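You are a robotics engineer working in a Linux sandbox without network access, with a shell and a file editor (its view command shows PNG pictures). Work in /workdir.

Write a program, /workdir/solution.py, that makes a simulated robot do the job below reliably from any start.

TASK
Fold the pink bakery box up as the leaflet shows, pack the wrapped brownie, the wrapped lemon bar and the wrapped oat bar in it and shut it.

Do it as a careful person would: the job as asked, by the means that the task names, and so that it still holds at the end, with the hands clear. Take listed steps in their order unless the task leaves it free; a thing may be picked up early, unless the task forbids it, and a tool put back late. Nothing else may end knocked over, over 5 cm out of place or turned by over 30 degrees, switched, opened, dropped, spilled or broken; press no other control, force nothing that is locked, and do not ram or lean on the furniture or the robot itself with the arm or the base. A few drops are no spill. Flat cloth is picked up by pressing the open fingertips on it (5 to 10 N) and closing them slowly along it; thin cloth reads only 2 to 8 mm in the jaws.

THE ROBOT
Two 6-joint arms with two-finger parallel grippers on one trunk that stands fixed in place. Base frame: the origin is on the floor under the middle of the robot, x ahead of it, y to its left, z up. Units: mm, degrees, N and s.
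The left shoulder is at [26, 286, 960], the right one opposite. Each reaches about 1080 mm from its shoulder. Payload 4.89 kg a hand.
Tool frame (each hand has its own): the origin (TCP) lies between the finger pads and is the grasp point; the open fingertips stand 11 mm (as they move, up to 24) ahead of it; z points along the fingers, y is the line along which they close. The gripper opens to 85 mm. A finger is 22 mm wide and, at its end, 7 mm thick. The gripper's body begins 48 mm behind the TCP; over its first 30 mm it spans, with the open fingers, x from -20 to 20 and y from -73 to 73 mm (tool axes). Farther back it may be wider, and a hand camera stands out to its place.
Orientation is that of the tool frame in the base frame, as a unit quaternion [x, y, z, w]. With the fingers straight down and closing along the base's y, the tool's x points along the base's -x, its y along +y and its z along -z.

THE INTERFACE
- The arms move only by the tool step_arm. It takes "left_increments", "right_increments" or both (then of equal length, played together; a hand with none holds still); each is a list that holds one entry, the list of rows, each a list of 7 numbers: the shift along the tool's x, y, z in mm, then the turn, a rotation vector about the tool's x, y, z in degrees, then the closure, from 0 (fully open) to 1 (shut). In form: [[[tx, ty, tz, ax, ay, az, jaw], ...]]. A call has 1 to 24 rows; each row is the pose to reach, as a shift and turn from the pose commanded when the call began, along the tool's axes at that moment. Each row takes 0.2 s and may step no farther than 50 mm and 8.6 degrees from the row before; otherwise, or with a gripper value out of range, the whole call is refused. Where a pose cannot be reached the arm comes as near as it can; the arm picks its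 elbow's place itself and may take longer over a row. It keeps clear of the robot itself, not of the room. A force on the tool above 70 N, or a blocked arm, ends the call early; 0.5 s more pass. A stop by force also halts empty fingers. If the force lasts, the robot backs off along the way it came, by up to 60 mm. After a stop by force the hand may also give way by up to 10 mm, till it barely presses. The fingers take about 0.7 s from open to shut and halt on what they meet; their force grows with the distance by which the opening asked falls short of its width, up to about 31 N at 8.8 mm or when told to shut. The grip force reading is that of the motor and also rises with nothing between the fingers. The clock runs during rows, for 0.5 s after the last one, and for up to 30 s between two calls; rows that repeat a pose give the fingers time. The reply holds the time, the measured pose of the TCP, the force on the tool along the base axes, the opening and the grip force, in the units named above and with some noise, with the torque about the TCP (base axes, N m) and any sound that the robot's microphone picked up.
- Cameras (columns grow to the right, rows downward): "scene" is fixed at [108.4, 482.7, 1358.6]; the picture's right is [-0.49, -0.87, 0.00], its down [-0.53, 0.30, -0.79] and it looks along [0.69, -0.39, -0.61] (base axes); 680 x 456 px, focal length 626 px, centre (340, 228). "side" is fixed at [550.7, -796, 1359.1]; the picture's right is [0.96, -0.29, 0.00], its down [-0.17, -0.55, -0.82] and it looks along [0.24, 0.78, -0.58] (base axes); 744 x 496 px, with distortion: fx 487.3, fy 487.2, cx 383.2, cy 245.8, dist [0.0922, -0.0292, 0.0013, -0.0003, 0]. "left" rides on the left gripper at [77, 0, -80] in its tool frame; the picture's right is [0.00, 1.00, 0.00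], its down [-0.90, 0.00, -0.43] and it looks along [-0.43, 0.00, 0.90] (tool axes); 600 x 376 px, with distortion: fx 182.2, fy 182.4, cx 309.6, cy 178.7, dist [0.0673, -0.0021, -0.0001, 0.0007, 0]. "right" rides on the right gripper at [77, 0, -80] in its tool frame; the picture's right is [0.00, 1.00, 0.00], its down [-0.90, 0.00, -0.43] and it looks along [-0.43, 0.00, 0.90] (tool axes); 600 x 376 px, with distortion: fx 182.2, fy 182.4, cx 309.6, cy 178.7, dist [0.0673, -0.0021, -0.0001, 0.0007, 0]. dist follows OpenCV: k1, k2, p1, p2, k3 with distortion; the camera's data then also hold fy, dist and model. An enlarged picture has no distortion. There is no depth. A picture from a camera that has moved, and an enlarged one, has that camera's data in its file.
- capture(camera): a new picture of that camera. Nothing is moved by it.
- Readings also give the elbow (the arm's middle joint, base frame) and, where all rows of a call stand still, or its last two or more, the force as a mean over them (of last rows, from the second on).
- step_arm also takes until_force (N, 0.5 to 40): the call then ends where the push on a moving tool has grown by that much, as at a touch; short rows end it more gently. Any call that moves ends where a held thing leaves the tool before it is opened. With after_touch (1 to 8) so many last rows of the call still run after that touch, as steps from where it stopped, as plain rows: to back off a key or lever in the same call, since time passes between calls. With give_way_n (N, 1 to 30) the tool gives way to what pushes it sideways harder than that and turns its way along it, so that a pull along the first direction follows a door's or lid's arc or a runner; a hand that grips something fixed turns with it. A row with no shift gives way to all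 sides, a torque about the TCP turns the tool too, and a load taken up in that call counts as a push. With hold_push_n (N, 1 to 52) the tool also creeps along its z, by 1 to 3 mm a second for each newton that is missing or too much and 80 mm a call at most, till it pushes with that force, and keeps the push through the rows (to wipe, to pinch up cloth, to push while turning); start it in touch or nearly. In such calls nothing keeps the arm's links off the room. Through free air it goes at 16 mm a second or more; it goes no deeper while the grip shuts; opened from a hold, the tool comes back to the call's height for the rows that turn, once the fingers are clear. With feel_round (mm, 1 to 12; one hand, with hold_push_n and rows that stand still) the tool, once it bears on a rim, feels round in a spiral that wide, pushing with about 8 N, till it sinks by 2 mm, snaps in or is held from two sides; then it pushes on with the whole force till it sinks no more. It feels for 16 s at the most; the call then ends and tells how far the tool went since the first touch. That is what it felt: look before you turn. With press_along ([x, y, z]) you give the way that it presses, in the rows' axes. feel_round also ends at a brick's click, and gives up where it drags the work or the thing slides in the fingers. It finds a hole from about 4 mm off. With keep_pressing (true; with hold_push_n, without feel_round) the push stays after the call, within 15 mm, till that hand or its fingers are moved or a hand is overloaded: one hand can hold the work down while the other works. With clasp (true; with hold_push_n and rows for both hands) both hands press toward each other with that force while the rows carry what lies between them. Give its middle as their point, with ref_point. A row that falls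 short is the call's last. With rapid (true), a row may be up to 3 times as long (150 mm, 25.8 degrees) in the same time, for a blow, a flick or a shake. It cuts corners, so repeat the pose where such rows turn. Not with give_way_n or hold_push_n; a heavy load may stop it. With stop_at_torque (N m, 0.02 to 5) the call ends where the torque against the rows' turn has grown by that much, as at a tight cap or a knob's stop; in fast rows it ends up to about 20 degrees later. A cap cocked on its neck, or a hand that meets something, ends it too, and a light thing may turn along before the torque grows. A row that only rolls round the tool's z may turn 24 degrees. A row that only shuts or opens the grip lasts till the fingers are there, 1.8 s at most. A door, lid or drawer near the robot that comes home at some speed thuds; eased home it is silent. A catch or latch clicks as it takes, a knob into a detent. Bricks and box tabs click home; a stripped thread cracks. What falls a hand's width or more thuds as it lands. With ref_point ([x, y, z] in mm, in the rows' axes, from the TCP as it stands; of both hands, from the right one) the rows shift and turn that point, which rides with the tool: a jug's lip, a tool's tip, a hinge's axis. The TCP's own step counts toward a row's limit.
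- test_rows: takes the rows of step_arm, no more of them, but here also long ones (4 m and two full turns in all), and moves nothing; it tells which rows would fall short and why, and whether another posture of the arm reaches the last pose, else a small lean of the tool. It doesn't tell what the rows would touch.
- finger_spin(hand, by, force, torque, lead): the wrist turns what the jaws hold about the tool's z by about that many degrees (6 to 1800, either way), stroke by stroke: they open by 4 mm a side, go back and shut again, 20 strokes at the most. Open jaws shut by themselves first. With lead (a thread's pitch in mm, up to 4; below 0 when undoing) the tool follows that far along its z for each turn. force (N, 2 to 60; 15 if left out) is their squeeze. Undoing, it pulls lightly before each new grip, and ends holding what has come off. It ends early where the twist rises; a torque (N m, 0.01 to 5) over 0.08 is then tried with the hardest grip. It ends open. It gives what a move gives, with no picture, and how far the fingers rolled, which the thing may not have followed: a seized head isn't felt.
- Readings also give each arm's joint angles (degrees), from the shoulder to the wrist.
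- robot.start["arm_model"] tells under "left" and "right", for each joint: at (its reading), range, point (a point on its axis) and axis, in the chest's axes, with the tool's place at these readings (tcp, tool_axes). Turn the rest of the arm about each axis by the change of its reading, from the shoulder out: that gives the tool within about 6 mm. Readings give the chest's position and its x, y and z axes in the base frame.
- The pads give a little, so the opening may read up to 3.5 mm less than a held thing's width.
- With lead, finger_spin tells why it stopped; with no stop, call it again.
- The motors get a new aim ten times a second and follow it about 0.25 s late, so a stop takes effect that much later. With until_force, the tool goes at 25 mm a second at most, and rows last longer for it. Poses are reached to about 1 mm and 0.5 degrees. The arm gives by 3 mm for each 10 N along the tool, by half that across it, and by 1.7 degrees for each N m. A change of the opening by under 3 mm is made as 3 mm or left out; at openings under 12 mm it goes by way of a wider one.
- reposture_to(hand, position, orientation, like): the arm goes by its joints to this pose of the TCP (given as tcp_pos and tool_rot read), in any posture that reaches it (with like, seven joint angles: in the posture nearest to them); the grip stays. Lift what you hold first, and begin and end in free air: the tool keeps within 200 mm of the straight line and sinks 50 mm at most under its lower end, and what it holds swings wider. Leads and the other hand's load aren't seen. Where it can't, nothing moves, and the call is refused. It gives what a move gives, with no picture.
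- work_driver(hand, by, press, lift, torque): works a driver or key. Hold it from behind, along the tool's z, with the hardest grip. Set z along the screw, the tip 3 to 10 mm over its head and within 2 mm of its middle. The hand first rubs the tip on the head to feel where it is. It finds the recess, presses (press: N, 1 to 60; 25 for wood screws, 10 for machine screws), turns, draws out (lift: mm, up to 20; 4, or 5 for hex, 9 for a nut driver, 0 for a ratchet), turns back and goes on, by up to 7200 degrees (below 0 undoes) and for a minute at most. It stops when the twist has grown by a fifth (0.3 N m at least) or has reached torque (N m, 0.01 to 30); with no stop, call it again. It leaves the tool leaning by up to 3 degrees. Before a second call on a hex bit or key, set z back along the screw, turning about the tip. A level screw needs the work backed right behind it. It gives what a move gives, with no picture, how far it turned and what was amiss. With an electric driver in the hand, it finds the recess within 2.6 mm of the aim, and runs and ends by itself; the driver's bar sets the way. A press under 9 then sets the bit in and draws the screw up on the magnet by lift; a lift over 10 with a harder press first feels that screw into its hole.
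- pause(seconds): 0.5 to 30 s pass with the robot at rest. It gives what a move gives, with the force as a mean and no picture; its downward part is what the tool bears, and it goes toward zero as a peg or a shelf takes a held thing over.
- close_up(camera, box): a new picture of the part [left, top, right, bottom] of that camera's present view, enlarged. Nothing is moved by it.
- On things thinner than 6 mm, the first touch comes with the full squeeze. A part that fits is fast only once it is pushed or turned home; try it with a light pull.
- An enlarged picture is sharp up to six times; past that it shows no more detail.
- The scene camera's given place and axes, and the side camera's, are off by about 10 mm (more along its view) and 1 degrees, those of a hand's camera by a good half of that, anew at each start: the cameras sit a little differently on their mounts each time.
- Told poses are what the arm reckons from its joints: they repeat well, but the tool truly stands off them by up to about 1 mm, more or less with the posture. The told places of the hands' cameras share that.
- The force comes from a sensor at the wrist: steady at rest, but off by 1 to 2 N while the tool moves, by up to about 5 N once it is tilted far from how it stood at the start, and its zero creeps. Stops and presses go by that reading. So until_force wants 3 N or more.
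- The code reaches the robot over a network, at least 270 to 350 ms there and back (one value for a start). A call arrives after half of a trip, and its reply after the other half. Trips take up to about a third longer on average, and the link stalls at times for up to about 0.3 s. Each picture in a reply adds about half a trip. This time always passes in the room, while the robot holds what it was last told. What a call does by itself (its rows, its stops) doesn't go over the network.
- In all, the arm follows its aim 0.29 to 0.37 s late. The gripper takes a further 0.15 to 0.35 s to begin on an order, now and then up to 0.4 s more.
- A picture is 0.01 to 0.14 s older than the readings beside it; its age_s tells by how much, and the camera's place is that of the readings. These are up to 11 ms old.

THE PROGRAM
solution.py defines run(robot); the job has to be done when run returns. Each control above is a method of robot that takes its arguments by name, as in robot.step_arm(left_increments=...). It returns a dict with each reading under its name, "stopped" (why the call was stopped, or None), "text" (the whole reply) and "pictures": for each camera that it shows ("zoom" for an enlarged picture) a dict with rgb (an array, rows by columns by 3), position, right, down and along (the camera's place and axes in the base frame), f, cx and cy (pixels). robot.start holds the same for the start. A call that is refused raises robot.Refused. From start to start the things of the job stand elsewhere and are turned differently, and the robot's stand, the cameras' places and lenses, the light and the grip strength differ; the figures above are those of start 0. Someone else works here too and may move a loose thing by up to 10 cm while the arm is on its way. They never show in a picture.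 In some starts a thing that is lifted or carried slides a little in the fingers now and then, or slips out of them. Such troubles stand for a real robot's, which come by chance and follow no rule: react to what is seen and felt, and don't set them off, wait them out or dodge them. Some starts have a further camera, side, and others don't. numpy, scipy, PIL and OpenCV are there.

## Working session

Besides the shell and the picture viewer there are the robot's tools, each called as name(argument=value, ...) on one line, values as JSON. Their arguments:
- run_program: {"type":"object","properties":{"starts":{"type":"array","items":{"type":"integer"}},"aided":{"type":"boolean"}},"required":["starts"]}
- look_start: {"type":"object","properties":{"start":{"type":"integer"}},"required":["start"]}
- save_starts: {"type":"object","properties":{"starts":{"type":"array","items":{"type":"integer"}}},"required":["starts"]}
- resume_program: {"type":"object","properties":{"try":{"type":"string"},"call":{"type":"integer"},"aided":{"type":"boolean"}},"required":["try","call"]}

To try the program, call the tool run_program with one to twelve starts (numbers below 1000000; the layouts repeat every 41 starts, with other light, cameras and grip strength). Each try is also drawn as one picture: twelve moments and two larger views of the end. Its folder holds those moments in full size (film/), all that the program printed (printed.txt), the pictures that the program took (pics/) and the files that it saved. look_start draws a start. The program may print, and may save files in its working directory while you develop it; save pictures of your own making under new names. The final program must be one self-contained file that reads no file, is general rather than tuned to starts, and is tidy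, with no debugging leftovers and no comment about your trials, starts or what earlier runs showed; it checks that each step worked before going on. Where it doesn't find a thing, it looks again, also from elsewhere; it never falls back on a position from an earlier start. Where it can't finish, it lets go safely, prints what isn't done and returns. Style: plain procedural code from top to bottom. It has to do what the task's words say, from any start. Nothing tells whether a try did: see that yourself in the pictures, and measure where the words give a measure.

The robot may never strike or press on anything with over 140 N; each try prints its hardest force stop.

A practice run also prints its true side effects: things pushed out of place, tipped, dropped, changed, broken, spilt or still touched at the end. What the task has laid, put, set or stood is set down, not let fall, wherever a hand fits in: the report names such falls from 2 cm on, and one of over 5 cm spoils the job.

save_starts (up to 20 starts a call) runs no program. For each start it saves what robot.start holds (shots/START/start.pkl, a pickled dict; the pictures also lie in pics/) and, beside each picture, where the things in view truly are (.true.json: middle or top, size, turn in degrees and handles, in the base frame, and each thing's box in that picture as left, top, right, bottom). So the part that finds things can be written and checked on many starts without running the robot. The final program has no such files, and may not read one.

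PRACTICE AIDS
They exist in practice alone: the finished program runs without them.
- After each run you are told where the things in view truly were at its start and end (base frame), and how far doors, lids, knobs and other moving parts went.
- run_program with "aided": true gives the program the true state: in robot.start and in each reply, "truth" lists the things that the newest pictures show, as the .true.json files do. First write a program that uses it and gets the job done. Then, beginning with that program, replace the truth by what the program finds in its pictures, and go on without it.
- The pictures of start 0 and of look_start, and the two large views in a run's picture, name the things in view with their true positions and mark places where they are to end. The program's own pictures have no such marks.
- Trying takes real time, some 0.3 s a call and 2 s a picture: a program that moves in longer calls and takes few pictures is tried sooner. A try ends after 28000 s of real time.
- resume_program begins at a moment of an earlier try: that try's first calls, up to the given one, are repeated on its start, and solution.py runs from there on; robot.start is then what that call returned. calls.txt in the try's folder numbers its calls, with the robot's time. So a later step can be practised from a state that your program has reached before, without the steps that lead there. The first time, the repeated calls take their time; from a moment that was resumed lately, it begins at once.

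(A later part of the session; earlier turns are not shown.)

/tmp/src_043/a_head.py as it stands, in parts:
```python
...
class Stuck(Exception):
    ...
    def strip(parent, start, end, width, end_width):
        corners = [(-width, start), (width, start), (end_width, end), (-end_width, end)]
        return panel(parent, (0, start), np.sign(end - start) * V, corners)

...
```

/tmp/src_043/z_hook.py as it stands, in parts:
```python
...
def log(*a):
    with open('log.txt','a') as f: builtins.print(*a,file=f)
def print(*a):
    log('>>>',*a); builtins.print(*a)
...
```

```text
truly, at the end (base frame, mm): pink bakery box middle [710.0, -110.0, 741.0], turned -1.0 degrees; wrapped brownie middle [654.0, -107.0, 752.0], turned -90.0 degrees; pink bakery box inside top [710.0, -108.0, 743.0], turned -1.0 degrees; wrapped lemon bar middle [767.0, -109.0, 752.0], turned 88.0 degrees; wrapped oat bar middle [710.0, -111.0, 752.0], turned -90.0 degrees; pink bakery box lid middle [710.0, -103.0, 792.0], turned to 94.2 degrees (shut 90.0, open 0.0); pink bakery box back wall middle [711.0, -22.0, 768.0], turned to 87.7 degrees (shut 90.0, open 0.0); pink bakery box right back ear middle [773.0, -27.0, 768.0], turned to 89.5 degrees (shut 90.0, open 0.0); pink bakery box right lid wing middle [795.0, -106.0, 771.0], turned to 96.5 degrees (shut 90.0, open 0.0); pink bakery box wall top middle [709.0, -193.0, 794.0], turned to 93.6 degrees (shut 90.0, open 0.0); pink bakery box right side middle [802.0, -111.0, 768.0], turned to 89.7 degrees (shut 90.0, open 0.0); pink bakery box left back ear middle [649.0, -26.0, 768.0], turned to 89.5 degrees (shut 90.0, open 0.0); pink bakery box left lid wing middle [624.0, -105.0, 771.0], turned to 93.1 degrees (shut 90.0, open 0.0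); pink bakery box left side middle [619.0, -109.0, 768.0], turned to 89.7 degrees (shut 90.0, open 0.0); pink bakery box lid flap middle [709.0, -185.0, 767.0], turned to 85.5 degrees (shut 90.0, open 0.0); pink bakery box inner wall middle [709.0, -190.0, 768.0], turned to 85.7 degrees (shut 90.0, open 0.0)
truly, parts that move: pink bakery box left lid wing turns from 90 (shut) to 0 (open) degrees: 0 at the start, 0 to 157.4 on the way, 93.1 at the end; pink bakery box lid turns from 90 (shut) to 0 (open) degrees: 0 at the start, -1 to 94.2 on the way, 94.2 at the end; pink bakery box lid flap turns from 90 (shut) to 0 (open) degrees: 0 at the start, 0 to 100.6 on the way, 85.5 at the end; pink bakery box left back ear turns from 90 (shut) to 0 (open) degrees: 0 at the start, -22 to 145.8 on the way, 89.5 at the end; pink bakery box back wall turns from 90 (shut) to 0 (open) degrees: -0 at the start, -1.1 to 90.5 on the way, 87.7 at the end; pink bakery box right lid wing turns from 90 (shut) to 0 (open) degrees: 0 at the start, 0 to 163.9 on the way, 96.5 at the end; pink bakery box left side turns from 90 (shut) to 0 (open) degrees: 0 at the start, 0 to 144.1 on the way, 89.7 at the end; pink bakery box left front ear turns from 90 (shut) to 0 (open) degrees: -0 at the start, -22 to 146.3 on the way, 89.6 at the end
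The box is folded, packed and shut.

start 75: the program ran to its end; ended at 1031 s after 392 calls; force stops 0; side effects: none; picture: runs/047_start75/film.png
truly, at the start (base frame, mm): pink bakery box middle [815.0, -41.0, 741.0], turned 14.0 degrees; wrapped brownie middle [625.0, -385.0, 749.0], turned -75.0 degrees; pink bakery box inside top [814.0, -39.0, 743.0], turned 14.0 degrees; wrapped lemon bar middle [813.0, -309.0, 749.0], turned 9.0 degrees; wrapped oat bar middle [826.0, 381.0, 749.0], turned -177.0 degrees; pink bakery box left front ear middle [727.0, -178.0, 741.0], turned to -0.0 degrees (shut 90.0, open 0.0); pink bakery box left lid wing middle [657.0, 152.0, 741.0], turned to 0.0 degrees (shut 90.0, open 0.0); pink bakery box inner wall middle [855.0, -208.0, 741.0], turned to -0.0 degrees (shut 90.0, open 0.0); pink bakery box lid flap middle [738.0, 275.0, 741.0], turned to 0.0 degrees (shut 90.0, open 0.0); pink bakery box wall top middle [848.0, -180.0, 741.0], turned to -0.0 degrees (shut 90.0, open 0.0); pink bakery box front wall middle [841.0, -151.0, 741.0], turned to -0.0 degrees (shut 90.0, open 0.0); pink bakery box lid middle [762.0, 174.0, 741.0], turned to 0.0 degrees (shut 90.0, open 0.0); pink bakery box left back ear middle [673.0, 41.0, 741.0], turned to 0.0 degrees (shut 90.0, open 0.0); pink bakery box left side middle [700.0, -69.0, 741.0], turned to 0.0 degrees (shut 90.0, open 0.0); pink bakery box back wall middle [788.0, 69.0, 741.0], turned to -0.0 degrees (shut 90.0, open 0.0); pink bakery box right lid wing middle [866.0, 203.0, 741.0], turned to 0.0 degrees (shut 90.0, open 0.0)
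truly, at the end (base frame, mm): pink bakery box middle [712.0, -105.0, 741.0], turned 0.0 degrees; wrapped brownie middle [770.0, -105.0, 752.0], turned 89.0 degrees; pink bakery box inside top [712.0, -104.0, 743.0], turned 0.0 degrees; wrapped lemon bar middle [657.0, -106.0, 752.0], turned 91.0 degrees; wrapped oat bar middle [713.0, -105.0, 752.0], turned 90.0 degrees; pink bakery box lid middle [712.0, -98.0, 792.0], turned to 93.8 degrees (shut 90.0, open 0.0); pink bakery box back wall middle [712.0, -18.0, 768.0], turned to 87.7 degrees (shut 90.0, open 0.0); pink bakery box right back ear middle [775.0, -22.0, 768.0], turned to 89.5 degrees (shut 90.0, open 0.0); pink bakery box right lid wing middle [798.0, -101.0, 772.0], turned to 94.5 degrees (shut 90.0, open 0.0); pink bakery box wall top middle [712.0, -189.0, 794.0], turned to 92.0 degrees (shut 90.0, open 0.0); pink bakery box right side middle [804.0, -106.0, 768.0], turned to 89.5 degrees (shut 90.0, open 0.0); pink bakery box left back ear middle [650.0, -22.0, 768.0], turned to 89.5 degrees (shut 90.0, open 0.0); pink bakery box left lid wing middle [627.0, -101.0, 772.0], turned to 95.0 degrees (shut 90.0, open 0.0); pink bakery box left side middle [621.0, -105.0, 768.0], turned to 89.6 degrees (shut 90.0, open 0.0); pink bakery box lid flap middle [712.0, -181.0, 768.0], turned to 86.0 degrees (shut 90.0, open 0.0); pink bakery box inner wall middle [712.0, -185.0, 768.0], turned to 87.3 degrees (shut 90.0, open 0.0)
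truly, parts that move: pink bakery box left front ear turns from 90 (shut) to 0 (open) degrees: -0 at the start, -26.7 to 146.4 on the way, 89.6 at the end; pink bakery box left lid wing turns from 90 (shut) to 0 (open) degrees: 0 at the start, 0 to 159.6 on the way, 95 at the end; pink bakery box inner wall turns from 90 (shut) to 0 (open) degrees: -0 at the start, -0 to 121 on the way, 87.3 at the end; pink bakery box lid flap turns from 90 (shut) to 0 (open) degrees: 0 at the start, 0 to 102.3 on the way, 86 at the end; pink bakery box wall top turns from 90 (shut) to 0 (open) degrees: -0 at the start, -0 to 95.1 on the way, 92 at the end; pink bakery box front wall turns from 90 (shut) to 0 (open) degrees: -0 at the start, -0.1 to 90.9 on the way, 89.5 at the end; pink bakery box lid turns from 90 (shut) to 0 (open) degrees: 0 at the start, -0.9 to 93.8 on the way, 93.8 at the end; pink bakery box left back ear turns from 90 (shut) to 0 (open) degrees: 0 at the start, -26.6 to 145.6 on the way, 89.5 at the end
The box is folded, packed and shut.

start 77: the program ran to its end; ended at 938 s after 348 calls; force stops 0; side effects: none; picture: runs/047_start77/film.png
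truly, at the start (base frame, mm): pink bakery box middle [802.0, -159.0, 741.0], turned -3.0 degrees; wrapped brownie middle [714.0, -438.0, 749.0], turned 87.0 degrees; pink bakery box inside top [802.0, -157.0, 743.0], turned -3.0 degrees; wrapped lemon bar middle [965.0, -415.0, 749.0], turned 106.0 degrees; wrapped oat bar middle [881.0, 334.0, 749.0], turned 95.0 degrees; pink bakery box left lid wing middle [707.0, 72.0, 741.0], turned to 0.0 degrees (shut 90.0, open 0.0); pink bakery box left back ear middle [690.0, -40.0, 741.0], turned to 0.0 degrees (shut 90.0, open 0.0); pink bakery box left front ear middle [678.0, -265.0, 741.0], turned to -0.0 degrees (shut 90.0, open 0.0); pink bakery box lid middle [814.0, 62.0, 741.0], turned to 0.0 degrees (shut 90.0, open 0.0); pink bakery box left side middle [684.0, -152.0, 741.0], turned to 0.0 degrees (shut 90.0, open 0.0); pink bakery box lid flap middle [820.0, 165.0, 741.0], turned to 0.0 degrees (shut 90.0, open 0.0); pink bakery box back wall middle [808.0, -46.0, 741.0], turned to -0.0 degrees (shut 90.0, open 0.0); pink bakery box inner wall middle [792.0, -331.0, 741.0], turned to -0.0 degrees (shut 90.0, open 0.0); pink bakery box wall top middle [794.0, -302.0, 741.0], turned to -0.0 degrees (shut 90.0, open 0.0); pink bakery box front wall middle [796.0, -272.0, 741.0], turned to -0.0 degrees (shut 90.0, open 0.0)
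truly, at the end (base frame, mm): pink bakery box middle [714.0, -115.0, 741.0], turned -1.0 degrees; wrapped brownie middle [658.0, -115.0, 752.0], turned 90.0 degrees; pink bakery box inside top [714.0, -113.0, 743.0], turned -1.0 degrees; wrapped lemon bar middle [771.0, -114.0, 752.0], turned -91.0 degrees; wrapped oat bar middle [714.0, -116.0, 752.0], turned 90.0 degrees; pink bakery box lid middle [714.0, -108.0, 793.0], turned to 93.5 degrees (shut 90.0, open 0.0); pink bakery box back wall middle [715.0, -27.0, 768.0], turned to 87.7 degrees (shut 90.0, open 0.0); pink bakery box right back ear middle [777.0, -32.0, 768.0], turned to 89.5 degrees (shut 90.0, open 0.0); pink bakery box right lid wing middle [799.0, -112.0, 772.0], turned to 95.7 degrees (shut 90.0, open 0.0); pink bakery box wall top middle [713.0, -198.0, 794.0], turned to 93.0 degrees (shut 90.0, open 0.0); pink bakery box right side middle [806.0, -116.0, 768.0], turned to 89.7 degrees (shut 90.0, open 0.0); pink bakery box left back ear middle [653.0, -31.0, 768.0], turned to 89.5 degrees (shut 90.0, open 0.0); pink bakery box left lid wing middle [629.0, -110.0, 772.0], turned to 93.8 degrees (shut 90.0, open 0.0); pink bakery box left side middle [623.0, -114.0, 768.0], turned to 89.7 degrees (shut 90.0, open 0.0); pink bakery box lid flap middle [713.0, -190.0, 769.0], turned to 86.3 degrees (shut 90.0, open 0.0); pink bakery box inner wall middle [713.0, -195.0, 768.0], turned to 86.2 degrees (shut 90.0, open 0.0)
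truly, parts that move: pink bakery box left lid wing turns from 90 (shut) to 0 (open) degrees: 0 at the start, -0.1 to 157.7 on the way, 93.8 at the end; pink bakery box left back ear turns from 90 (shut) to 0 (open) degrees: 0 at the start, -26.5 to 145.6 on the way, 89.5 at the end; pink bakery box left front ear turns from 90 (shut) to 0 (open) degrees: -0 at the start, -26.5 to 145.6 on the way, 89.6 at the end; pink bakery box lid turns from 90 (shut) to 0 (open) degrees: 0 at the start, -1 to 93.5 on the way, 93.5 at the end; pink bakery box left side turns from 90 (shut) to 0 (open) degrees: 0 at the start, -1 to 145.7 on the way, 89.7 at the end; pink bakery box lid flap turns from 90 (shut) to 0 (open) degrees: 0 at the start, 0 to 103.2 on the way, 86.3 at the end; pink bakery box back wall turns from 90 (shut) to 0 (open) degrees: -0 at the start, -1.7 to 90.5 on the way, 87.7 at the end; pink bakery box inner wall turns from 90 (shut) to 0 (open) degrees: -0 at the start, -0.6 to 120.9 on the way, 86.2 at the end
The box is folded, packed and shut.

start 79: the program ran to its end; ended at 1314 s after 462 calls; force stops 0; side effects: none; picture: runs/047_start79/film.png
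truly, at the start (base frame, mm): pink bakery box middle [806.0, -151.0, 741.0], turned -3.0 degrees; wrapped brownie middle [911.0, -420.0, 749.0], turned 149.0 degrees; pink bakery box inside top [806.0, -149.0, 743.0], turned -3.0 degrees; wrapped lemon bar middle [775.0, -482.0, 749.0], turned 163.0 degrees; wrapped oat bar middle [904.0, 288.0, 749.0], turned 111.0 degrees; pink bakery box left lid wing middle [710.0, 79.0, 741.0], turned to 0.0 degrees (shut 90.0, open 0.0); pink bakery box left front ear middle [682.0, -257.0, 741.0], turned to -0.0 degrees (shut 90.0, open 0.0); pink bakery box left back ear middle [694.0, -32.0, 741.0], turned to 0.0 degrees (shut 90.0, open 0.0); pink bakery box inner wall middle [797.0, -323.0, 741.0], turned to -0.0 degrees (shut 90.0, open 0.0); pink bakery box lid flap middle [822.0, 173.0, 741.0], turned to 0.0 degrees (shut 90.0, open 0.0); pink bakery box lid middle [817.0, 70.0, 741.0], turned to 0.0 degrees (shut 90.0, open 0.0); pink bakery box wall top middle [798.0, -294.0, 741.0], turned to -0.0 degrees (shut 90.0, open 0.0); pink bakery box front wall middle [800.0, -264.0, 741.0], turned to -0.0 degrees (shut 90.0, open 0.0); pink bakery box left side middle [688.0, -145.0, 741.0], turned to 0.0 degrees (shut 90.0, open 0.0); pink bakery box back wall middle [811.0, -38.0, 741.0], turned to -0.0 degrees (shut 90.0, open 0.0); pink bakery box right lid wing middle [925.0, 68.0, 741.0], turned to 0.0 degrees (shut 90.0, open 0.0)
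truly, at the end (base frame, mm): pink bakery box middle [728.0, -108.0, 741.0], turned -1.0 degrees; wrapped brownie middle [675.0, -105.0, 752.0], turned -90.0 degrees; pink bakery box inside top [729.0, -106.0, 743.0], turned -1.0 degrees; wrapped lemon bar middle [787.0, -107.0, 752.0], turned -92.0 degrees; wrapped oat bar middle [731.0, -106.0, 752.0], turned 89.0 degrees; pink bakery box lid middle [729.0, -101.0, 792.0], turned to 94.0 degrees (shut 90.0, open 0.0); pink bakery box back wall middle [730.0, -20.0, 768.0], turned to 87.7 degrees (shut 90.0, open 0.0); pink bakery box right back ear middle [792.0, -25.0, 768.0], turned to 89.5 degrees (shut 90.0, open 0.0); pink bakery box left back ear middle [668.0, -23.0, 768.0], turned to 89.5 degrees (shut 90.0, open 0.0); pink bakery box right lid wing middle [814.0, -105.0, 771.0], turned to 95.4 degrees (shut 90.0, open 0.0); pink bakery box right side middle [820.0, -109.0, 768.0], turned to 89.8 degrees (shut 90.0, open 0.0); pink bakery box left lid wing middle [643.0, -102.0, 771.0], turned to 94.3 degrees (shut 90.0, open 0.0); pink bakery box left side middle [637.0, -106.0, 768.0], turned to 89.8 degrees (shut 90.0, open 0.0); pink bakery box wall top middle [727.0, -191.0, 794.0], turned to 93.8 degrees (shut 90.0, open 0.0); pink bakery box lid flap middle [727.0, -183.0, 768.0], turned to 85.8 degrees (shut 90.0, open 0.0); pink bakery box inner wall middle [727.0, -187.0, 768.0], turned to 85.4 degrees (shut 90.0, open 0.0)
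truly, parts that move: pink bakery box left lid wing turns from 90 (shut) to 0 (open) degrees: 0 at the start, -0.1 to 158.3 on the way, 94.3 at the end; pink bakery box left front ear turns from 90 (shut) to 0 (open) degrees: -0 at the start, -26.4 to 145.9 on the way, 89.6 at the end; pink bakery box left back ear turns from 90 (shut) to 0 (open) degrees: 0 at the start, -26.4 to 145.1 on the way, 89.5 at the end; pink bakery box inner wall turns from 90 (shut) to 0 (open) degrees: -0 at the start, -0.5 to 109.3 on the way, 85.4 at the end; pink bakery box lid flap turns from 90 (shut) to 0 (open) degrees: 0 at the start, 0 to 104.8 on the way, 85.8 at the end; pink bakery box lid turns from 90 (shut) to 0 (open) degrees: 0 at the start, -1.3 to 94 on the way, 94 at the end; pink bakery box wall top turns from 90 (shut) to 0 (open) degrees: -0 at the start, -0 to 95.8 on the way, 93.8 at the end; pink bakery box front wall turns from 90 (shut) to 0 (open) degrees: -0 at the start, -0 to 90.8 on the way, 89.5 at the end
The box is folded, packed and shut.

start 80: the program ran to its end; ended at 999 s after 388 calls; force stops 0; side effects: none; picture: runs/047_start80/film.png
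truly, at the start (base frame, mm): pink bakery box middle [688.0, -14.0, 741.0], turned -7.0 degrees; wrapped brownie middle [663.0, -330.0, 749.0], turned 109.0 degrees; pink bakery box inside top [688.0, -12.0, 743.0], turned -7.0 degrees; wrapped lemon bar middle [811.0, -389.0, 749.0], turned 17.0 degrees; wrapped oat bar middle [835.0, 448.0, 749.0], turned -147.0 degrees; pink bakery box inner wall middle [669.0, -185.0, 741.0], turned to -0.0 degrees (shut 90.0, open 0.0); pink bakery box wall top middle [672.0, -156.0, 741.0], turned to -0.0 degrees (shut 90.0, open 0.0); pink bakery box left back ear middle [584.0, 111.0, 741.0], turned to 0.0 degrees (shut 90.0, open 0.0); pink bakery box left lid wing middle [607.0, 222.0, 741.0], turned to 0.0 degrees (shut 90.0, open 0.0); pink bakery box right front ear middle [793.0, -139.0, 741.0], turned to -0.0 degrees (shut 90.0, open 0.0); pink bakery box front wall middle [675.0, -126.0, 741.0], turned to -0.0 degrees (shut 90.0, open 0.0); pink bakery box left side middle [571.0, 0.0, 741.0], turned to 0.0 degrees (shut 90.0, open 0.0); pink bakery box back wall middle [701.0, 99.0, 741.0], turned to -0.0 degrees (shut 90.0, open 0.0); pink bakery box lid middle [713.0, 206.0, 741.0], turned to 0.0 degrees (shut 90.0, open 0.0); pink bakery box left front ear middle [558.0, -112.0, 741.0], turned to -0.0 degrees (shut 90.0, open 0.0); pink bakery box lid flap middle [725.0, 309.0, 741.0], turned to 0.0 degrees (shut 90.0, open 0.0)
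truly, at the end (base frame, mm): pink bakery box middle [708.0, -102.0, 741.0], turned -1.0 degrees; wrapped brownie middle [765.0, -100.0, 752.0], turned -92.0 degrees; pink bakery box inside top [708.0, -100.0, 743.0], turned -1.0 degrees; wrapped lemon bar middle [652.0, -98.0, 752.0], turned 90.0 degrees; wrapped oat bar middle [708.0, -103.0, 752.0], turned 89.0 degrees; pink bakery box lid middle [708.0, -95.0, 792.0], turned to 93.7 degrees (shut 90.0, open 0.0); pink bakery box back wall middle [710.0, -14.0, 768.0], turned to 87.7 degrees (shut 90.0, open 0.0); pink bakery box right back ear middle [772.0, -20.0, 768.0], turned to 89.5 degrees (shut 90.0, open 0.0); pink bakery box right lid wing middle [793.0, -100.0, 772.0], turned to 94.7 degrees (shut 90.0, open 0.0); pink bakery box wall top middle [706.0, -185.0, 794.0], turned to 92.5 degrees (shut 90.0, open 0.0); pink bakery box right side middle [800.0, -104.0, 768.0], turned to 89.6 degrees (shut 90.0, open 0.0); pink bakery box left back ear middle [648.0, -17.0, 768.0], turned to 89.5 degrees (shut 90.0, open 0.0); pink bakery box left lid wing middle [622.0, -95.0, 772.0], turned to 93.3 degrees (shut 90.0, open 0.0); pink bakery box left side middle [616.0, -99.0, 768.0], turned to 89.6 degrees (shut 90.0, open 0.0); pink bakery box lid flap middle [706.0, -177.0, 768.0], turned to 86.1 degrees (shut 90.0, open 0.0); pink bakery box inner wall middle [706.0, -181.0, 768.0], turned to 86.8 degrees (shut 90.0, open 0.0)
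truly, parts that move: pink bakery box inner wall turns from 90 (shut) to 0 (open) degrees: -0 at the start, -0.1 to 119.4 on the way, 86.8 at the end; pink bakery box wall top turns from 90 (shut) to 0 (open) degrees: -0 at the start, -0 to 95.1 on the way, 92.5 at the end; pink bakery box left back ear turns from 90 (shut) to 0 (open) degrees: 0 at the start, -19.1 to 145.4 on the way, 89.5 at the end; pink bakery box left lid wing turns from 90 (shut) to 0 (open) degrees: 0 at the start, 0 to 157.7 on the way, 93.3 at the end; pink bakery box right front ear turns from 90 (shut) to 0 (open) degrees: -0 at the start, -27.9 to 145.1 on the way, 89.6 at the end; pink bakery box front wall turns from 90 (shut) to 0 (open) degrees: -0 at the start, -0.1 to 90.8 on the way, 89.5 at the end; pink bakery box left side turns from 90 (shut) to 0 (open) degrees: 0 at the start, 0 to 143 on the way, 89.6 at the end; pink bakery box back wall turns from 90 (shut) to 0 (open) degrees: -0 at the start, -0.7 to 90.5 on the way, 87.7 at the end
The box is folded, packed and shut.

start 103: the program ran to its end; ended at 1033 s after 372 calls; force stops 0; side effects: none; picture: runs/047_start103/film.png
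truly, at the start (base frame, mm): pink bakery box middle [730.0, -130.0, 741.0], turned 31.0 degrees; wrapped brownie middle [641.0, -402.0, 749.0], turned 135.0 degrees; pink bakery box inside top [729.0, -128.0, 743.0], turned 31.0 degrees; wrapped lemon bar middle [946.0, -366.0, 749.0], turned -29.0 degrees; wrapped oat bar middle [668.0, 384.0, 749.0], turned -138.0 degrees; pink bakery box left front ear middle [686.0, -287.0, 741.0], turned to -0.0 degrees (shut 90.0, open 0.0); pink bakery box left side middle [628.0, -190.0, 741.0], turned to 0.0 degrees (shut 90.0, open 0.0); pink bakery box front wall middle [787.0, -227.0, 741.0], turned to -0.0 degrees (shut 90.0, open 0.0); pink bakery box lid middle [617.0, 61.0, 741.0], turned to -0.0 degrees (shut 90.0, open 0.0); pink bakery box wall top middle [803.0, -253.0, 741.0], turned to -0.0 degrees (shut 90.0, open 0.0); pink bakery box lid flap middle [564.0, 150.0, 741.0], turned to 0.0 degrees (shut 90.0, open 0.0); pink bakery box inner wall middle [818.0, -278.0, 741.0], turned to -0.0 degrees (shut 90.0, open 0.0); pink bakery box right lid wing middle [708.0, 119.0, 741.0], turned to 0.0 degrees (shut 90.0, open 0.0); pink bakery box left back ear middle [571.0, -93.0, 741.0], turned to 0.0 degrees (shut 90.0, open 0.0); pink bakery box left lid wing middle [522.0, 9.0, 741.0], turned to 0.0 degrees (shut 90.0, open 0.0); pink bakery box back wall middle [672.0, -32.0, 741.0], turned to -0.0 degrees (shut 90.0, open 0.0)
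truly, at the end (base frame, mm): pink bakery box middle [732.0, -104.0, 741.0], turned 1.0 degrees; wrapped brownie middle [678.0, -103.0, 752.0], turned -88.0 degrees; pink bakery box inside top [732.0, -102.0, 743.0], turned 1.0 degrees; wrapped lemon bar middle [792.0, -103.0, 752.0], turned 90.0 degrees; wrapped oat bar middle [735.0, -101.0, 752.0], turned 89.0 degrees; pink bakery box lid middle [732.0, -97.0, 791.0], turned to 94.5 degrees (shut 90.0, open 0.0); pink bakery box back wall middle [731.0, -16.0, 768.0], turned to 87.8 degrees (shut 90.0, open 0.0); pink bakery box right back ear middle [793.0, -20.0, 768.0], turned to 89.5 degrees (shut 90.0, open 0.0); pink bakery box right lid wing middle [817.0, -98.0, 771.0], turned to 95.3 degrees (shut 90.0, open 0.0); pink bakery box wall top middle [732.0, -187.0, 794.0], turned to 92.0 degrees (shut 90.0, open 0.0); pink bakery box right side middle [823.0, -103.0, 768.0], turned to 89.7 degrees (shut 90.0, open 0.0); pink bakery box left back ear middle [669.0, -21.0, 768.0], turned to 89.5 degrees (shut 90.0, open 0.0); pink bakery box left lid wing middle [646.0, -100.0, 771.0], turned to 94.7 degrees (shut 90.0, open 0.0); pink bakery box left side middle [640.0, -105.0, 768.0], turned to 89.7 degrees (shut 90.0, open 0.0); pink bakery box lid flap middle [732.0, -179.0, 766.0], turned to 85.3 degrees (shut 90.0, open 0.0); pink bakery box inner wall middle [732.0, -183.0, 768.0], turned to 87.3 degrees (shut 90.0, open 0.0)
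truly, parts that move: pink bakery box left front ear turns from 90 (shut) to 0 (open) degrees: -0 at the start, -23.4 to 144.5 on the way, 89.6 at the end; pink bakery box left side turns from 90 (shut) to 0 (open) degrees: 0 at the start, 0 to 144.6 on the way, 89.7 at the end; pink bakery box front wall turns from 90 (shut) to 0 (open) degrees: -0 at the start, -0.1 to 90.8 on the way, 89.5 at the end; pink bakery box lid turns from 90 (shut) to 0 (open) degrees: -0 at the start, -0.9 to 94.5 on the way, 94.5 at the end; pink bakery box wall top turns from 90 (shut) to 0 (open) degrees: -0 at the start, -0 to 95.1 on the way, 92 at the end; pink bakery box lid flap turns from 90 (shut) to 0 (open) degrees: 0 at the start, 0 to 97.6 on the way, 85.3 at the end; pink bakery box inner wall turns from 90 (shut) to 0 (open) degrees: -0 at the start, -0 to 120.4 on the way, 87.3 at the end; pink bakery box right lid wing turns from 90 (shut) to 0 (open) degrees: 0 at the start, 0 to 161.3 on the way, 95.3 at the end
The box is folded, packed and shut.

start 119: the program ran to its end; ended at 1047 s after 374 calls; force stops 0; side effects: none; picture: runs/047_start119/film.png
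truly, at the start (base frame, mm): pink bakery box middle [709.0, 116.0, 741.0], turned 148.0 degrees; wrapped brownie middle [825.0, -340.0, 749.0], turned -18.0 degrees; pink bakery box inside top [708.0, 115.0, 743.0], turned 148.0 degrees; wrapped lemon bar middle [689.0, -460.0, 749.0], turned 49.0 degrees; wrapped oat bar middle [713.0, 408.0, 749.0], turned -156.0 degrees; pink bakery box right side middle [609.0, 178.0, 741.0], turned to 0.0 degrees (shut 90.0, open 0.0); pink bakery box lid flap middle [539.0, -160.0, 741.0], turned to 0.0 degrees (shut 90.0, open 0.0); pink bakery box right front ear middle [668.0, 274.0, 741.0], turned to -0.0 degrees (shut 90.0, open 0.0); pink bakery box right back ear middle [550.0, 83.0, 741.0], turned to 0.0 degrees (shut 90.0, open 0.0); pink bakery box front wall middle [769.0, 213.0, 741.0], turned to -0.0 degrees (shut 90.0, open 0.0); pink bakery box back wall middle [650.0, 20.0, 741.0], turned to -0.0 degrees (shut 90.0, open 0.0); pink bakery box wall top middle [785.0, 238.0, 741.0], turned to -0.0 degrees (shut 90.0, open 0.0); pink bakery box left lid wing middle [683.0, -131.0, 741.0], turned to 0.0 degrees (shut 90.0, open 0.0); pink bakery box lid middle [593.0, -72.0, 741.0], turned to -0.0 degrees (shut 90.0, open 0.0); pink bakery box inner wall middle [800.0, 263.0, 741.0], turned to -0.0 degrees (shut 90.0, open 0.0); pink bakery box right lid wing middle [500.0, -18.0, 741.0], turned to 0.0 degrees (shut 90.0, open 0.0)
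truly, at the end (base frame, mm): pink bakery box middle [735.0, 105.0, 741.0], turned 179.0 degrees; wrapped brownie middle [793.0, 107.0, 752.0], turned 89.0 degrees; pink bakery box inside top [735.0, 103.0, 743.0], turned 179.0 degrees; wrapped lemon bar middle [736.0, 107.0, 752.0], turned 89.0 degrees; wrapped oat bar middle [680.0, 105.0, 752.0], turned 89.0 degrees; pink bakery box lid middle [735.0, 99.0, 792.0], turned to 92.8 degrees (shut 90.0, open 0.0); pink bakery box back wall middle [734.0, 18.0, 768.0], turned to 88.9 degrees (shut 90.0, open 0.0); pink bakery box left back ear middle [796.0, 21.0, 768.0], turned to 89.5 degrees (shut 90.0, open 0.0); pink bakery box left lid wing middle [819.0, 100.0, 772.0], turned to 97.0 degrees (shut 90.0, open 0.0); pink bakery box wall top middle [736.0, 188.0, 794.0], turned to 90.8 degrees (shut 90.0, open 0.0); pink bakery box left side middle [827.0, 104.0, 768.0], turned to 89.4 degrees (shut 90.0, open 0.0); pink bakery box right back ear middle [671.0, 22.0, 768.0], turned to 89.5 degrees (shut 90.0, open 0.0); pink bakery box right lid wing middle [649.0, 103.0, 771.0], turned to 93.7 degrees (shut 90.0, open 0.0); pink bakery box right side middle [643.0, 106.0, 768.0], turned to 89.7 degrees (shut 90.0, open 0.0); pink bakery box lid flap middle [736.0, 181.0, 768.0], turned to 87.2 degrees (shut 90.0, open 0.0); pink bakery box inner wall middle [736.0, 185.0, 768.0], turned to 88.4 degrees (shut 90.0, open 0.0)
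truly, parts that move: pink bakery box right side turns from 90 (shut) to 0 (open) degrees: 0 at the start, 0 to 143 on the way, 89.7 at the end; pink bakery box lid flap turns from 90 (shut) to 0 (open) degrees: 0 at the start, 0 to 102.6 on the way, 87.2 at the end; pink bakery box right front ear turns from 90 (shut) to 0 (open) degrees: -0 at the start, -19.1 to 145.1 on the way, 89.6 at the end; pink bakery box right back ear turns from 90 (shut) to 0 (open) degrees: 0 at the start, -19.1 to 146.6 on the way, 89.5 at the end; pink bakery box front wall turns from 90 (shut) to 0 (open) degrees: -0 at the start, -0.1 to 91.1 on the way, 89.5 at the end; pink bakery box back wall turns from 90 (shut) to 0 (open) degrees: -0 at the start, -1.7 to 90.5 on the way, 88.9 at the end; pink bakery box wall top turns from 90 (shut) to 0 (open) degrees: -0 at the start, -0 to 95.1 on the way, 90.8 at the end; pink bakery box left lid wing turns from 90 (shut) to 0 (open) degrees: 0 at the start, 0 to 163.3 on the way, 97 at the end
The box is folded, packed and shut.
```

```bash
cd /workdir && cp solution.py /tmp/hook_047.py; for s in 63 67 68 69 71 74 75 77 79 80 103 119; do echo -n "$s: "; grep -E "^===|>>>" runs/047_start$s/log.txt | sed -E 's/=== (fold_)?//; s/ at call [0-9]+ t=/@/' | tr '\n' ' '; echo; done; echo; grep -E "^===|^fit.*\{" runs/047_start63/log.txt runs/047_start68/log.txt runs/047_start79/log.txt -h | cut -c1-140
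```

```text
63: sides@102 sides@288 sides@368 ears@431 front@564 stand_back_wall@657 wings@741 flap@845 pack@902 shut_lid@1131 >>> The box is folded, packed and shut. 
67: sides@57 ears@185 front@322 stand_back_wall@418 wings@508 flap@635 pack@696 >>> a bar slipped out of the fingers. shut_lid@986 shut_lid@1065 >>> a pose is out of reach. shut_lid@1084 >>> a pose is out of reach. >>> The box is folded, packed and shut. 
68: sides@119 sides@268 ears@335 front@472 stand_back_wall@569 wings@655 flap@782 pack@842 shut_lid@1051 shut_lid@1130 >>> The box is folded, packed and shut. 
69: sides@152 ears@275 front@411 stand_back_wall@501 wings@587 flap@694 pack@755 shut_lid@933 >>> The box is folded, packed and shut. 
71: sides@164 ears@293 front@436 stand_back_wall@532 wings@620 flap@731 pack@792 shut_lid@1009 >>> The box is folded, packed and shut. 
74: sides@144 ears@262 front@396 stand_back_wall@503 wings@587 flap@692 pack@753 shut_lid@921 >>> The box is folded, packed and shut. 
75: sides@146 ears@269 front@408 stand_back_wall@506 wings@594 flap@704 pack@764 shut_lid@959 >>> The box is folded, packed and shut. 
77: sides@56 ears@187 front@324 stand_back_wall@419 wings@507 flap@618 pack@678 shut_lid@864 >>> The box is folded, packed and shut. 
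79: sides@58 sides@203 sides@289 sides@376 sides@467 ears@536 front@678 stand_back_wall@796 wings@885 flap@997 pack@1058 shut_lid@1234 >>> The box is folded, packed and shut. 
80: sides@115 ears@245 front@378 stand_back_wall@470 wings@554 flap@659 pack@717 shut_lid@925 >>> The box is folded, packed and shut. 
103: sides@57 sides@198 ears@265 front@405 stand_back_wall@500 wings@589 flap@703 pack@763 shut_lid@959 >>> The box is folded, packed and shut. 
119: sides@58 sides@201 ears@269 front@410 stand_back_wall@509 wings@599 flap@709 pack@772 shut_lid@969 >>> The box is folded, packed and shut. 

=== fold_sides at call 48 t=102
fit#[15] q=0.87 [690.4, -118.6, 93.1] err=[0.4, 0.4, 0.1] {'near side': -2, 'far side': 83}  
=== fold_sides at call 126 t=288
fit#[22] q=0.86 [723.8, -105.3, 90.6] err=[-0.2, -0.3, -0.4] {'near side': -1, 'far side': 83}  
=== fold_sides at call 156 t=368
fit#[25] q=0.73 [686.8, -104.0, 90.2] err=[-0.2, 0.0, 0.2] {'near side': 85, 'far side': 83}  
=== fold_ears at call 178 t=431
=== fold_front at call 219 t=564
fit#[29] q=0.93 [691.6, -104.9, 89.9] err=[2.6, 0.1, 0.9] {'front wall': 89}  
=== stand_back_wall at call 252 t=657
fit#[31] q=0.90 [693.2, -104.9, 89.7] err=[2.2, 0.1, 0.7] {'back wall': 7, 'flap': 26}  
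=== fold_wings at call 283 t=741
fit#[33] q=0.87 [694.0, -104.9, 89.3] err=[2.0, 0.1, 0.3] {'back wall': 8, 'near wing': 94, 'far wing': 102}  
=== fold_flap at call 318 t=845
fit#[35] q=0.82 [695.2, -105.7, 89.3] err=[2.2, 0.3, 0.3] {'back wall': 22, 'flap': 57}  
=== pack at call 340 t=902
fit#[40] q=0.80 [695.0, -105.5, 89.3] err=[2.0, 0.5, 0.3] {'back wall': 23}  
fit#[45] q=0.82 [694.9, -105.9, 89.3] err=[1.9, 0.1, 0.3] {'back wall': 22}  
fit#[50] q=0.78 [694.8, -105.9, 89.2] err=[1.8, 0.1, 0.2] {'back wall': 22}  
=== shut_lid at call 452 t=1131
fit#[53] q=0.84 [693.6, -105.7, 88.8] err=[0.6, 1.3, -0.2] {'lid': 87}  
=== fold_sides at call 60 t=119
fit#[16] q=0.88 [696.9, -105.5, 88.5] err=[-0.1, -0.5, 0.5] {'near side': -2, 'far side': 83}  
=== fold_sides at call 114 t=268
fit#[19] q=0.82 [726.1, -104.7, 89.8] err=[0.1, -0.7, -0.2] {'near side': 87, 'far side': 83}  
=== fold_ears at call 136 t=335
=== fold_front at call 177 t=472
fit#[23] q=0.93 [731.2, -105.3, 89.6] err=[2.2, -0.3, 0.6] {'front wall': 89}  
=== stand_back_wall at call 209 t=569
fit#[25] q=0.95 [732.8, -106.9, 89.8] err=[1.8, -0.9, 0.8] {'back wall': 8, 'flap': 29}  
=== fold_wings at call 240 t=655
fit#[27] q=0.90 [733.4, -106.2, 89.4] err=[2.4, -0.2, 0.4] {'back wall': 8, 'near wing': 93, 'far wing': 90}  
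=== fold_flap at call 282 t=782
fit#[29] q=0.89 [734.9, -107.5, 89.4] err=[1.9, -0.5, 0.4] {'back wall': 22, 'flap': 49}  
=== pack at call 304 t=842
fit#[34] q=0.90 [734.7, -107.5, 89.3] err=[1.7, -0.5, 0.3] {'back wall': 22}  
fit#[39] q=0.85 [734.5, -107.6, 89.3] err=[1.5, -0.6, 0.3] {'back wall': 22}  
fit#[44] q=0.84 [733.3, -107.5, 90.2] err=[2.3, 0.5, 0.2] {'back wall': 22}  
=== shut_lid at call 404 t=1051
fit#[47] q=0.78 [731.7, -108.2, 90.4] err=[0.7, 2.8, 0.4] {'lid': 77}  
=== shut_lid at call 428 t=1130
fit#[49] q=0.72 [731.1, -110.8, 90.5] err=[0.1, 0.2, 0.5] {'lid': 88}  
=== fold_sides at call 24 t=58
fit#[11] q=0.88 [704.9, -109.1, 89.6] err=[0.9, -0.1, -0.4] {'near side': -4, 'far side': 84}  
=== fold_sides at call 74 t=203
fit#[14] q=0.86 [687.1, -102.9, 90.1] err=[1.1, -0.9, 0.1] {'near side': -4, 'far side': 84}  
=== fold_sides at call 104 t=289
fit#[17] q=0.88 [727.9, -104.5, 90.5] err=[0.9, -0.5, 0.5] {'near side': -2, 'far side': 84}  
=== fold_sides at call 134 t=376
fit#[20] q=0.89 [687.2, -104.7, 90.2] err=[1.2, -0.7, 0.2] {'near side': 5, 'far side': 84}  
=== fold_sides at call 166 t=467
fit#[23] q=0.83 [724.3, -104.2, 89.8] err=[1.3, -0.2, -0.2] {'near side': 87, 'far side': 83}  
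=== fold_ears at call 189 t=536
=== fold_front at call 232 t=678
fit#[27] q=0.94 [727.2, -104.4, 89.0] err=[2.2, -0.4, 0.0] {'front wall': 89}  
=== stand_back_wall at call 271 t=796
fit#[29] q=0.92 [729.4, -104.0, 89.2] err=[2.4, 0.0, 0.2] {'back wall': 7, 'flap': 21}  
=== fold_wings at call 302 t=885
fit#[31] q=0.89 [729.5, -104.0, 88.7] err=[2.5, 0.0, -0.3] {'back wall': 7, 'near wing': 93, 'far wing': 101}  
=== fold_flap at call 338 t=997
fit#[33] q=0.87 [731.1, -105.6, 88.7] err=[2.1, -0.6, -0.3] {'back wall': 22, 'flap': 54}  
=== pack at call 359 t=1058
fit#[38] q=0.84 [730.8, -105.5, 88.7] err=[1.8, -0.5, -0.3] {'back wall': 22}  
fit#[43] q=0.86 [730.9, -105.2, 88.7] err=[1.9, -0.2, -0.3] {'back wall': 22}  
fit#[48] q=0.84 [730.9, -105.5, 89.1] err=[2.9, -0.5, 0.1] {'back wall': 21}  
=== shut_lid at call 436 t=1234
fit#[51] q=0.61 [729.4, -107.0, 89.0] err=[1.4, 1.0, -0.0] {'lid': 88}  
fit#[52] q=0.60 [732.0, -107.9, 87.8] err=[4.0, 0.1, -1.2] {'lid': 90}  
fit#[53] q=0.81 [730.0, -106.8, 88.8] err=[2.0, 1.2, -0.2] {'lid': 92}  
```

```bash
cd /workdir && cat > /tmp/near.py <<'EOF'
import re,sys
for s in sys.argv[1:]:
    print('==',s); on=False
    for l in open(f'runs/{s}/log.txt'):
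        if l.startswith('=== fold_sides'): on=True; print('--'); continue
        if l.startswith('=== fold_ears'): break
        m=re.match(r'\[\d+ \d+s (pry|push_up)\] [LR]\[(-[\d.]+),',l)
        if on and m:
            l=re.sub(r'stopped in row (\d+) \(\w+ hand\): touch[^A-Z]*',r'T\1 ',l.strip()); l=re.sub(r'^\[\d+ \d+s ','',l); l=re.sub(r' e=\[[^]]*\]','',l); print(' ',l[:90])
EOF
python3 /tmp/near.py 047_start79 047_start63
```

```text
== 047_start79
--
  pry] R[-129.2,-23.9,-0.7] F=[2.6,-0.6,2.4] g=45.5/1.0
  pry] R[-129.4,-23.8,-0.7] F=[0.7,-2.0,2.2] g=45.5/0.6
  pry] R[-121.2,-23.8,-0.2] F=[-2.7,-1.6,1.8] g=45.5/1.0 T11 
  pry] R[-116.4,-24.9,-0.5] F=[-5.6,-0.8,3.6] g=45.5/3.5  LS=-2
  pry] R[-109.6,-25.6,47.8] F=[0.6,-0.5,-0.5] g=44.9/0.1
  push_up] R[-134.3,-26.0,53.3] F=[1.0,-0.9,-0.7] g=44.9/0.2
  push_up] R[-129.1,-25.3,8.2] F=[0.0,-0.9,-0.4] g=44.9/0.0
  push_up] R[-40.3,-24.9,23.0] F=[0.2,-0.9,-0.1] g=26.9/0.0
--
  pry] R[-130.2,-25.5,-0.7] F=[-0.3,-1.6,3.5] g=45.3/0.0
  pry] R[-130.0,-25.2,-0.6] F=[-0.1,-1.3,2.0] g=45.3/0.1
  pry] R[-121.3,-25.5,-0.4] F=[-2.3,-1.3,2.4] g=45.5/0.4 T12 
  pry] R[-116.7,-25.4,-0.7] F=[-6.5,-2.7,4.4] g=45.5/3.4
  pry] R[-110.1,-24.5,47.8] F=[0.7,-0.7,0.0] g=44.9/0.1
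  push_up] R[-135.3,-24.7,53.3] F=[0.8,-0.9,0.0] g=44.9/0.2
  push_up] R[-129.0,-25.1,8.2] F=[0.4,-1.3,0.5] g=44.9/0.1
  push_up] R[-40.7,-24.4,22.7] F=[0.3,-0.8,0.0] g=25.3/0.0
--
  pry] R[-130.6,-24.8,0.0] F=[0.5,-0.7,0.1] g=45.3/0.0 T9 
  pry] R[-130.2,-24.8,-0.4] F=[0.1,-0.7,1.0] g=45.3/0.1
  pry] R[-121.3,-25.3,-0.5] F=[-2.4,-2.3,1.8] g=45.3/0.5 T12 
  pry] R[-116.1,-25.0,0.1] F=[-5.9,-2.6,3.6] g=43.2/6.7
  pry] R[-109.0,-25.1,48.3] F=[0.7,-0.6,0.0] g=44.9/0.2  LS=1
  push_up] R[-134.6,-24.4,53.2] F=[1.2,-0.8,-0.2] g=44.9/0.0
  push_up] R[-128.2,-24.8,8.7] F=[0.1,-0.7,0.2] g=44.9/0.1
  push_up] R[-40.1,-24.4,23.2] F=[0.5,-0.5,-0.2] g=26.9/0.0
--
  pry] R[-131.6,-25.5,-0.4] F=[0.7,-0.6,0.8] g=45.3/0.1 T9 LS=-1
  pry] R[-128.6,-25.0,-0.6] F=[-0.6,0.9,3.1] g=45.3/0.4
  pry] R[-122.7,-25.9,-0.6] F=[-5.0,-1.6,5.5] g=43.7/4.1 T10 
  pry] R[-117.0,-25.1,-0.6] F=[-5.9,-2.6,6.1] g=46.7/7.9  LS=1
  pry] R[-112.1,-24.3,49.6] F=[0.8,-0.4,0.1] g=44.9/0.0  LS=17
  push_up] R[-135.7,-24.3,55.2] F=[0.9,-0.9,0.3] g=44.9/0.0
  push_up] R[-129.6,-24.9,10.7] F=[0.1,-0.5,0.2] g=44.9/0.0
  push_up] R[-41.2,-24.5,25.0] F=[0.1,-0.6,0.5] g=25.5/0.2
--
  pry] R[-130.7,-25.0,3.5] F=[0.0,-1.1,0.7] g=45.3/0.0 T8 LS=13
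  pry] R[-130.6,-25.4,3.4] F=[0.0,-1.3,1.6] g=45.3/0.0
  pry] R[-118.7,-25.4,2.8] F=[-3.2,-1.9,1.5] g=45.5/1.2 T15 
  pry] R[-116.3,-25.5,3.4] F=[-10.9,-2.1,2.5] g=46.7/6.1  LS=15
  pry] R[-107.4,-24.8,51.9] F=[0.2,-0.5,0.3] g=45.3/0.0  LS=23
  push_up] R[-134.1,-24.8,53.5] F=[0.8,-0.8,0.1] g=45.3/0.0
  push_up] R[-128.8,-24.9,8.9] F=[-0.3,-0.6,0.5] g=45.3/0.1
  push_up] R[-40.9,-25.0,28.7] F=[-5.3,-1.5,11.6] g=26.0/3.1  LFE=-19 LS=144 LBE=-19
== 047_start63
--
  pry] R[-130.6,-25.2,0.0] F=[-1.7,-0.4,3.3] g=45.3/0.3
  pry] R[-131.2,-25.1,0.5] F=[-0.7,0.0,0.5] g=45.3/0.0
  pry] R[-129.7,-25.2,0.4] F=[-3.1,0.2,1.0] g=45.5/1.4 T6 
  pry] R[-128.6,-25.3,-0.2] F=[-15.8,-1.8,4.1] g=47.6/8.3
  pry] R[-116.9,-25.5,48.3] F=[-0.6,0.1,0.2] g=45.3/0.1
  push_up] R[-134.2,-25.2,53.4] F=[-0.5,-0.5,0.0] g=45.3/0.0
  push_up] R[-127.6,-24.6,8.1] F=[-0.9,0.2,0.2] g=45.3/0.1
  push_up] R[-39.3,-24.8,22.9] F=[-0.4,-0.3,0.1] g=23.9/0.1
--
  pry] R[-129.4,-25.8,3.0] F=[-0.7,-0.1,2.1] g=45.3/0.1 T8 
  pry] R[-130.1,-24.5,2.9] F=[0.0,0.6,2.1] g=44.9/0.1
  pry] R[-119.8,-24.5,2.6] F=[-3.6,-0.4,1.6] g=45.5/2.1 T13 
  pry] R[-116.5,-25.2,2.5] F=[-9.9,-1.3,2.6] g=46.5/5.1
  pry] R[-107.9,-24.8,51.5] F=[0.2,-0.6,-0.2] g=44.9/0.0
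  push_up] R[-135.3,-25.0,54.0] F=[-0.3,-0.1,0.2] g=44.9/0.1
  push_up] R[-128.2,-25.6,9.0] F=[-0.4,0.2,0.2] g=44.9/0.1
  push_up] R[-39.9,-25.7,23.1] F=[-0.2,0.2,0.4] g=24.8/0.0
--
  pry] R[-129.8,-24.8,0.1] F=[0.3,0.2,1.4] g=45.3/0.6 T9 
  pry] R[-130.9,-25.4,0.4] F=[0.3,1.3,2.1] g=45.3/0.8
  pry] R[-121.4,-25.3,0.1] F=[-2.7,0.1,2.5] g=45.5/0.2 T12 
  pry] R[-120.2,-25.4,-0.3] F=[-15.8,-3.2,4.4] g=47.6/8.0
  pry] R[-109.8,-24.7,47.8] F=[-0.4,0.5,0.4] g=44.9/0.1  LS=16
  push_up] R[-134.7,-24.6,53.7] F=[-0.3,-0.3,-0.1] g=44.9/0.0
  push_up] R[-128.5,-25.1,8.0] F=[-0.9,-0.2,0.3] g=44.9/0.0
  push_up] R[-41.6,-24.7,27.4] F=[-7.6,-0.8,11.3] g=25.5/3.4  LFE=-19 LS=144 LBE=-19
```

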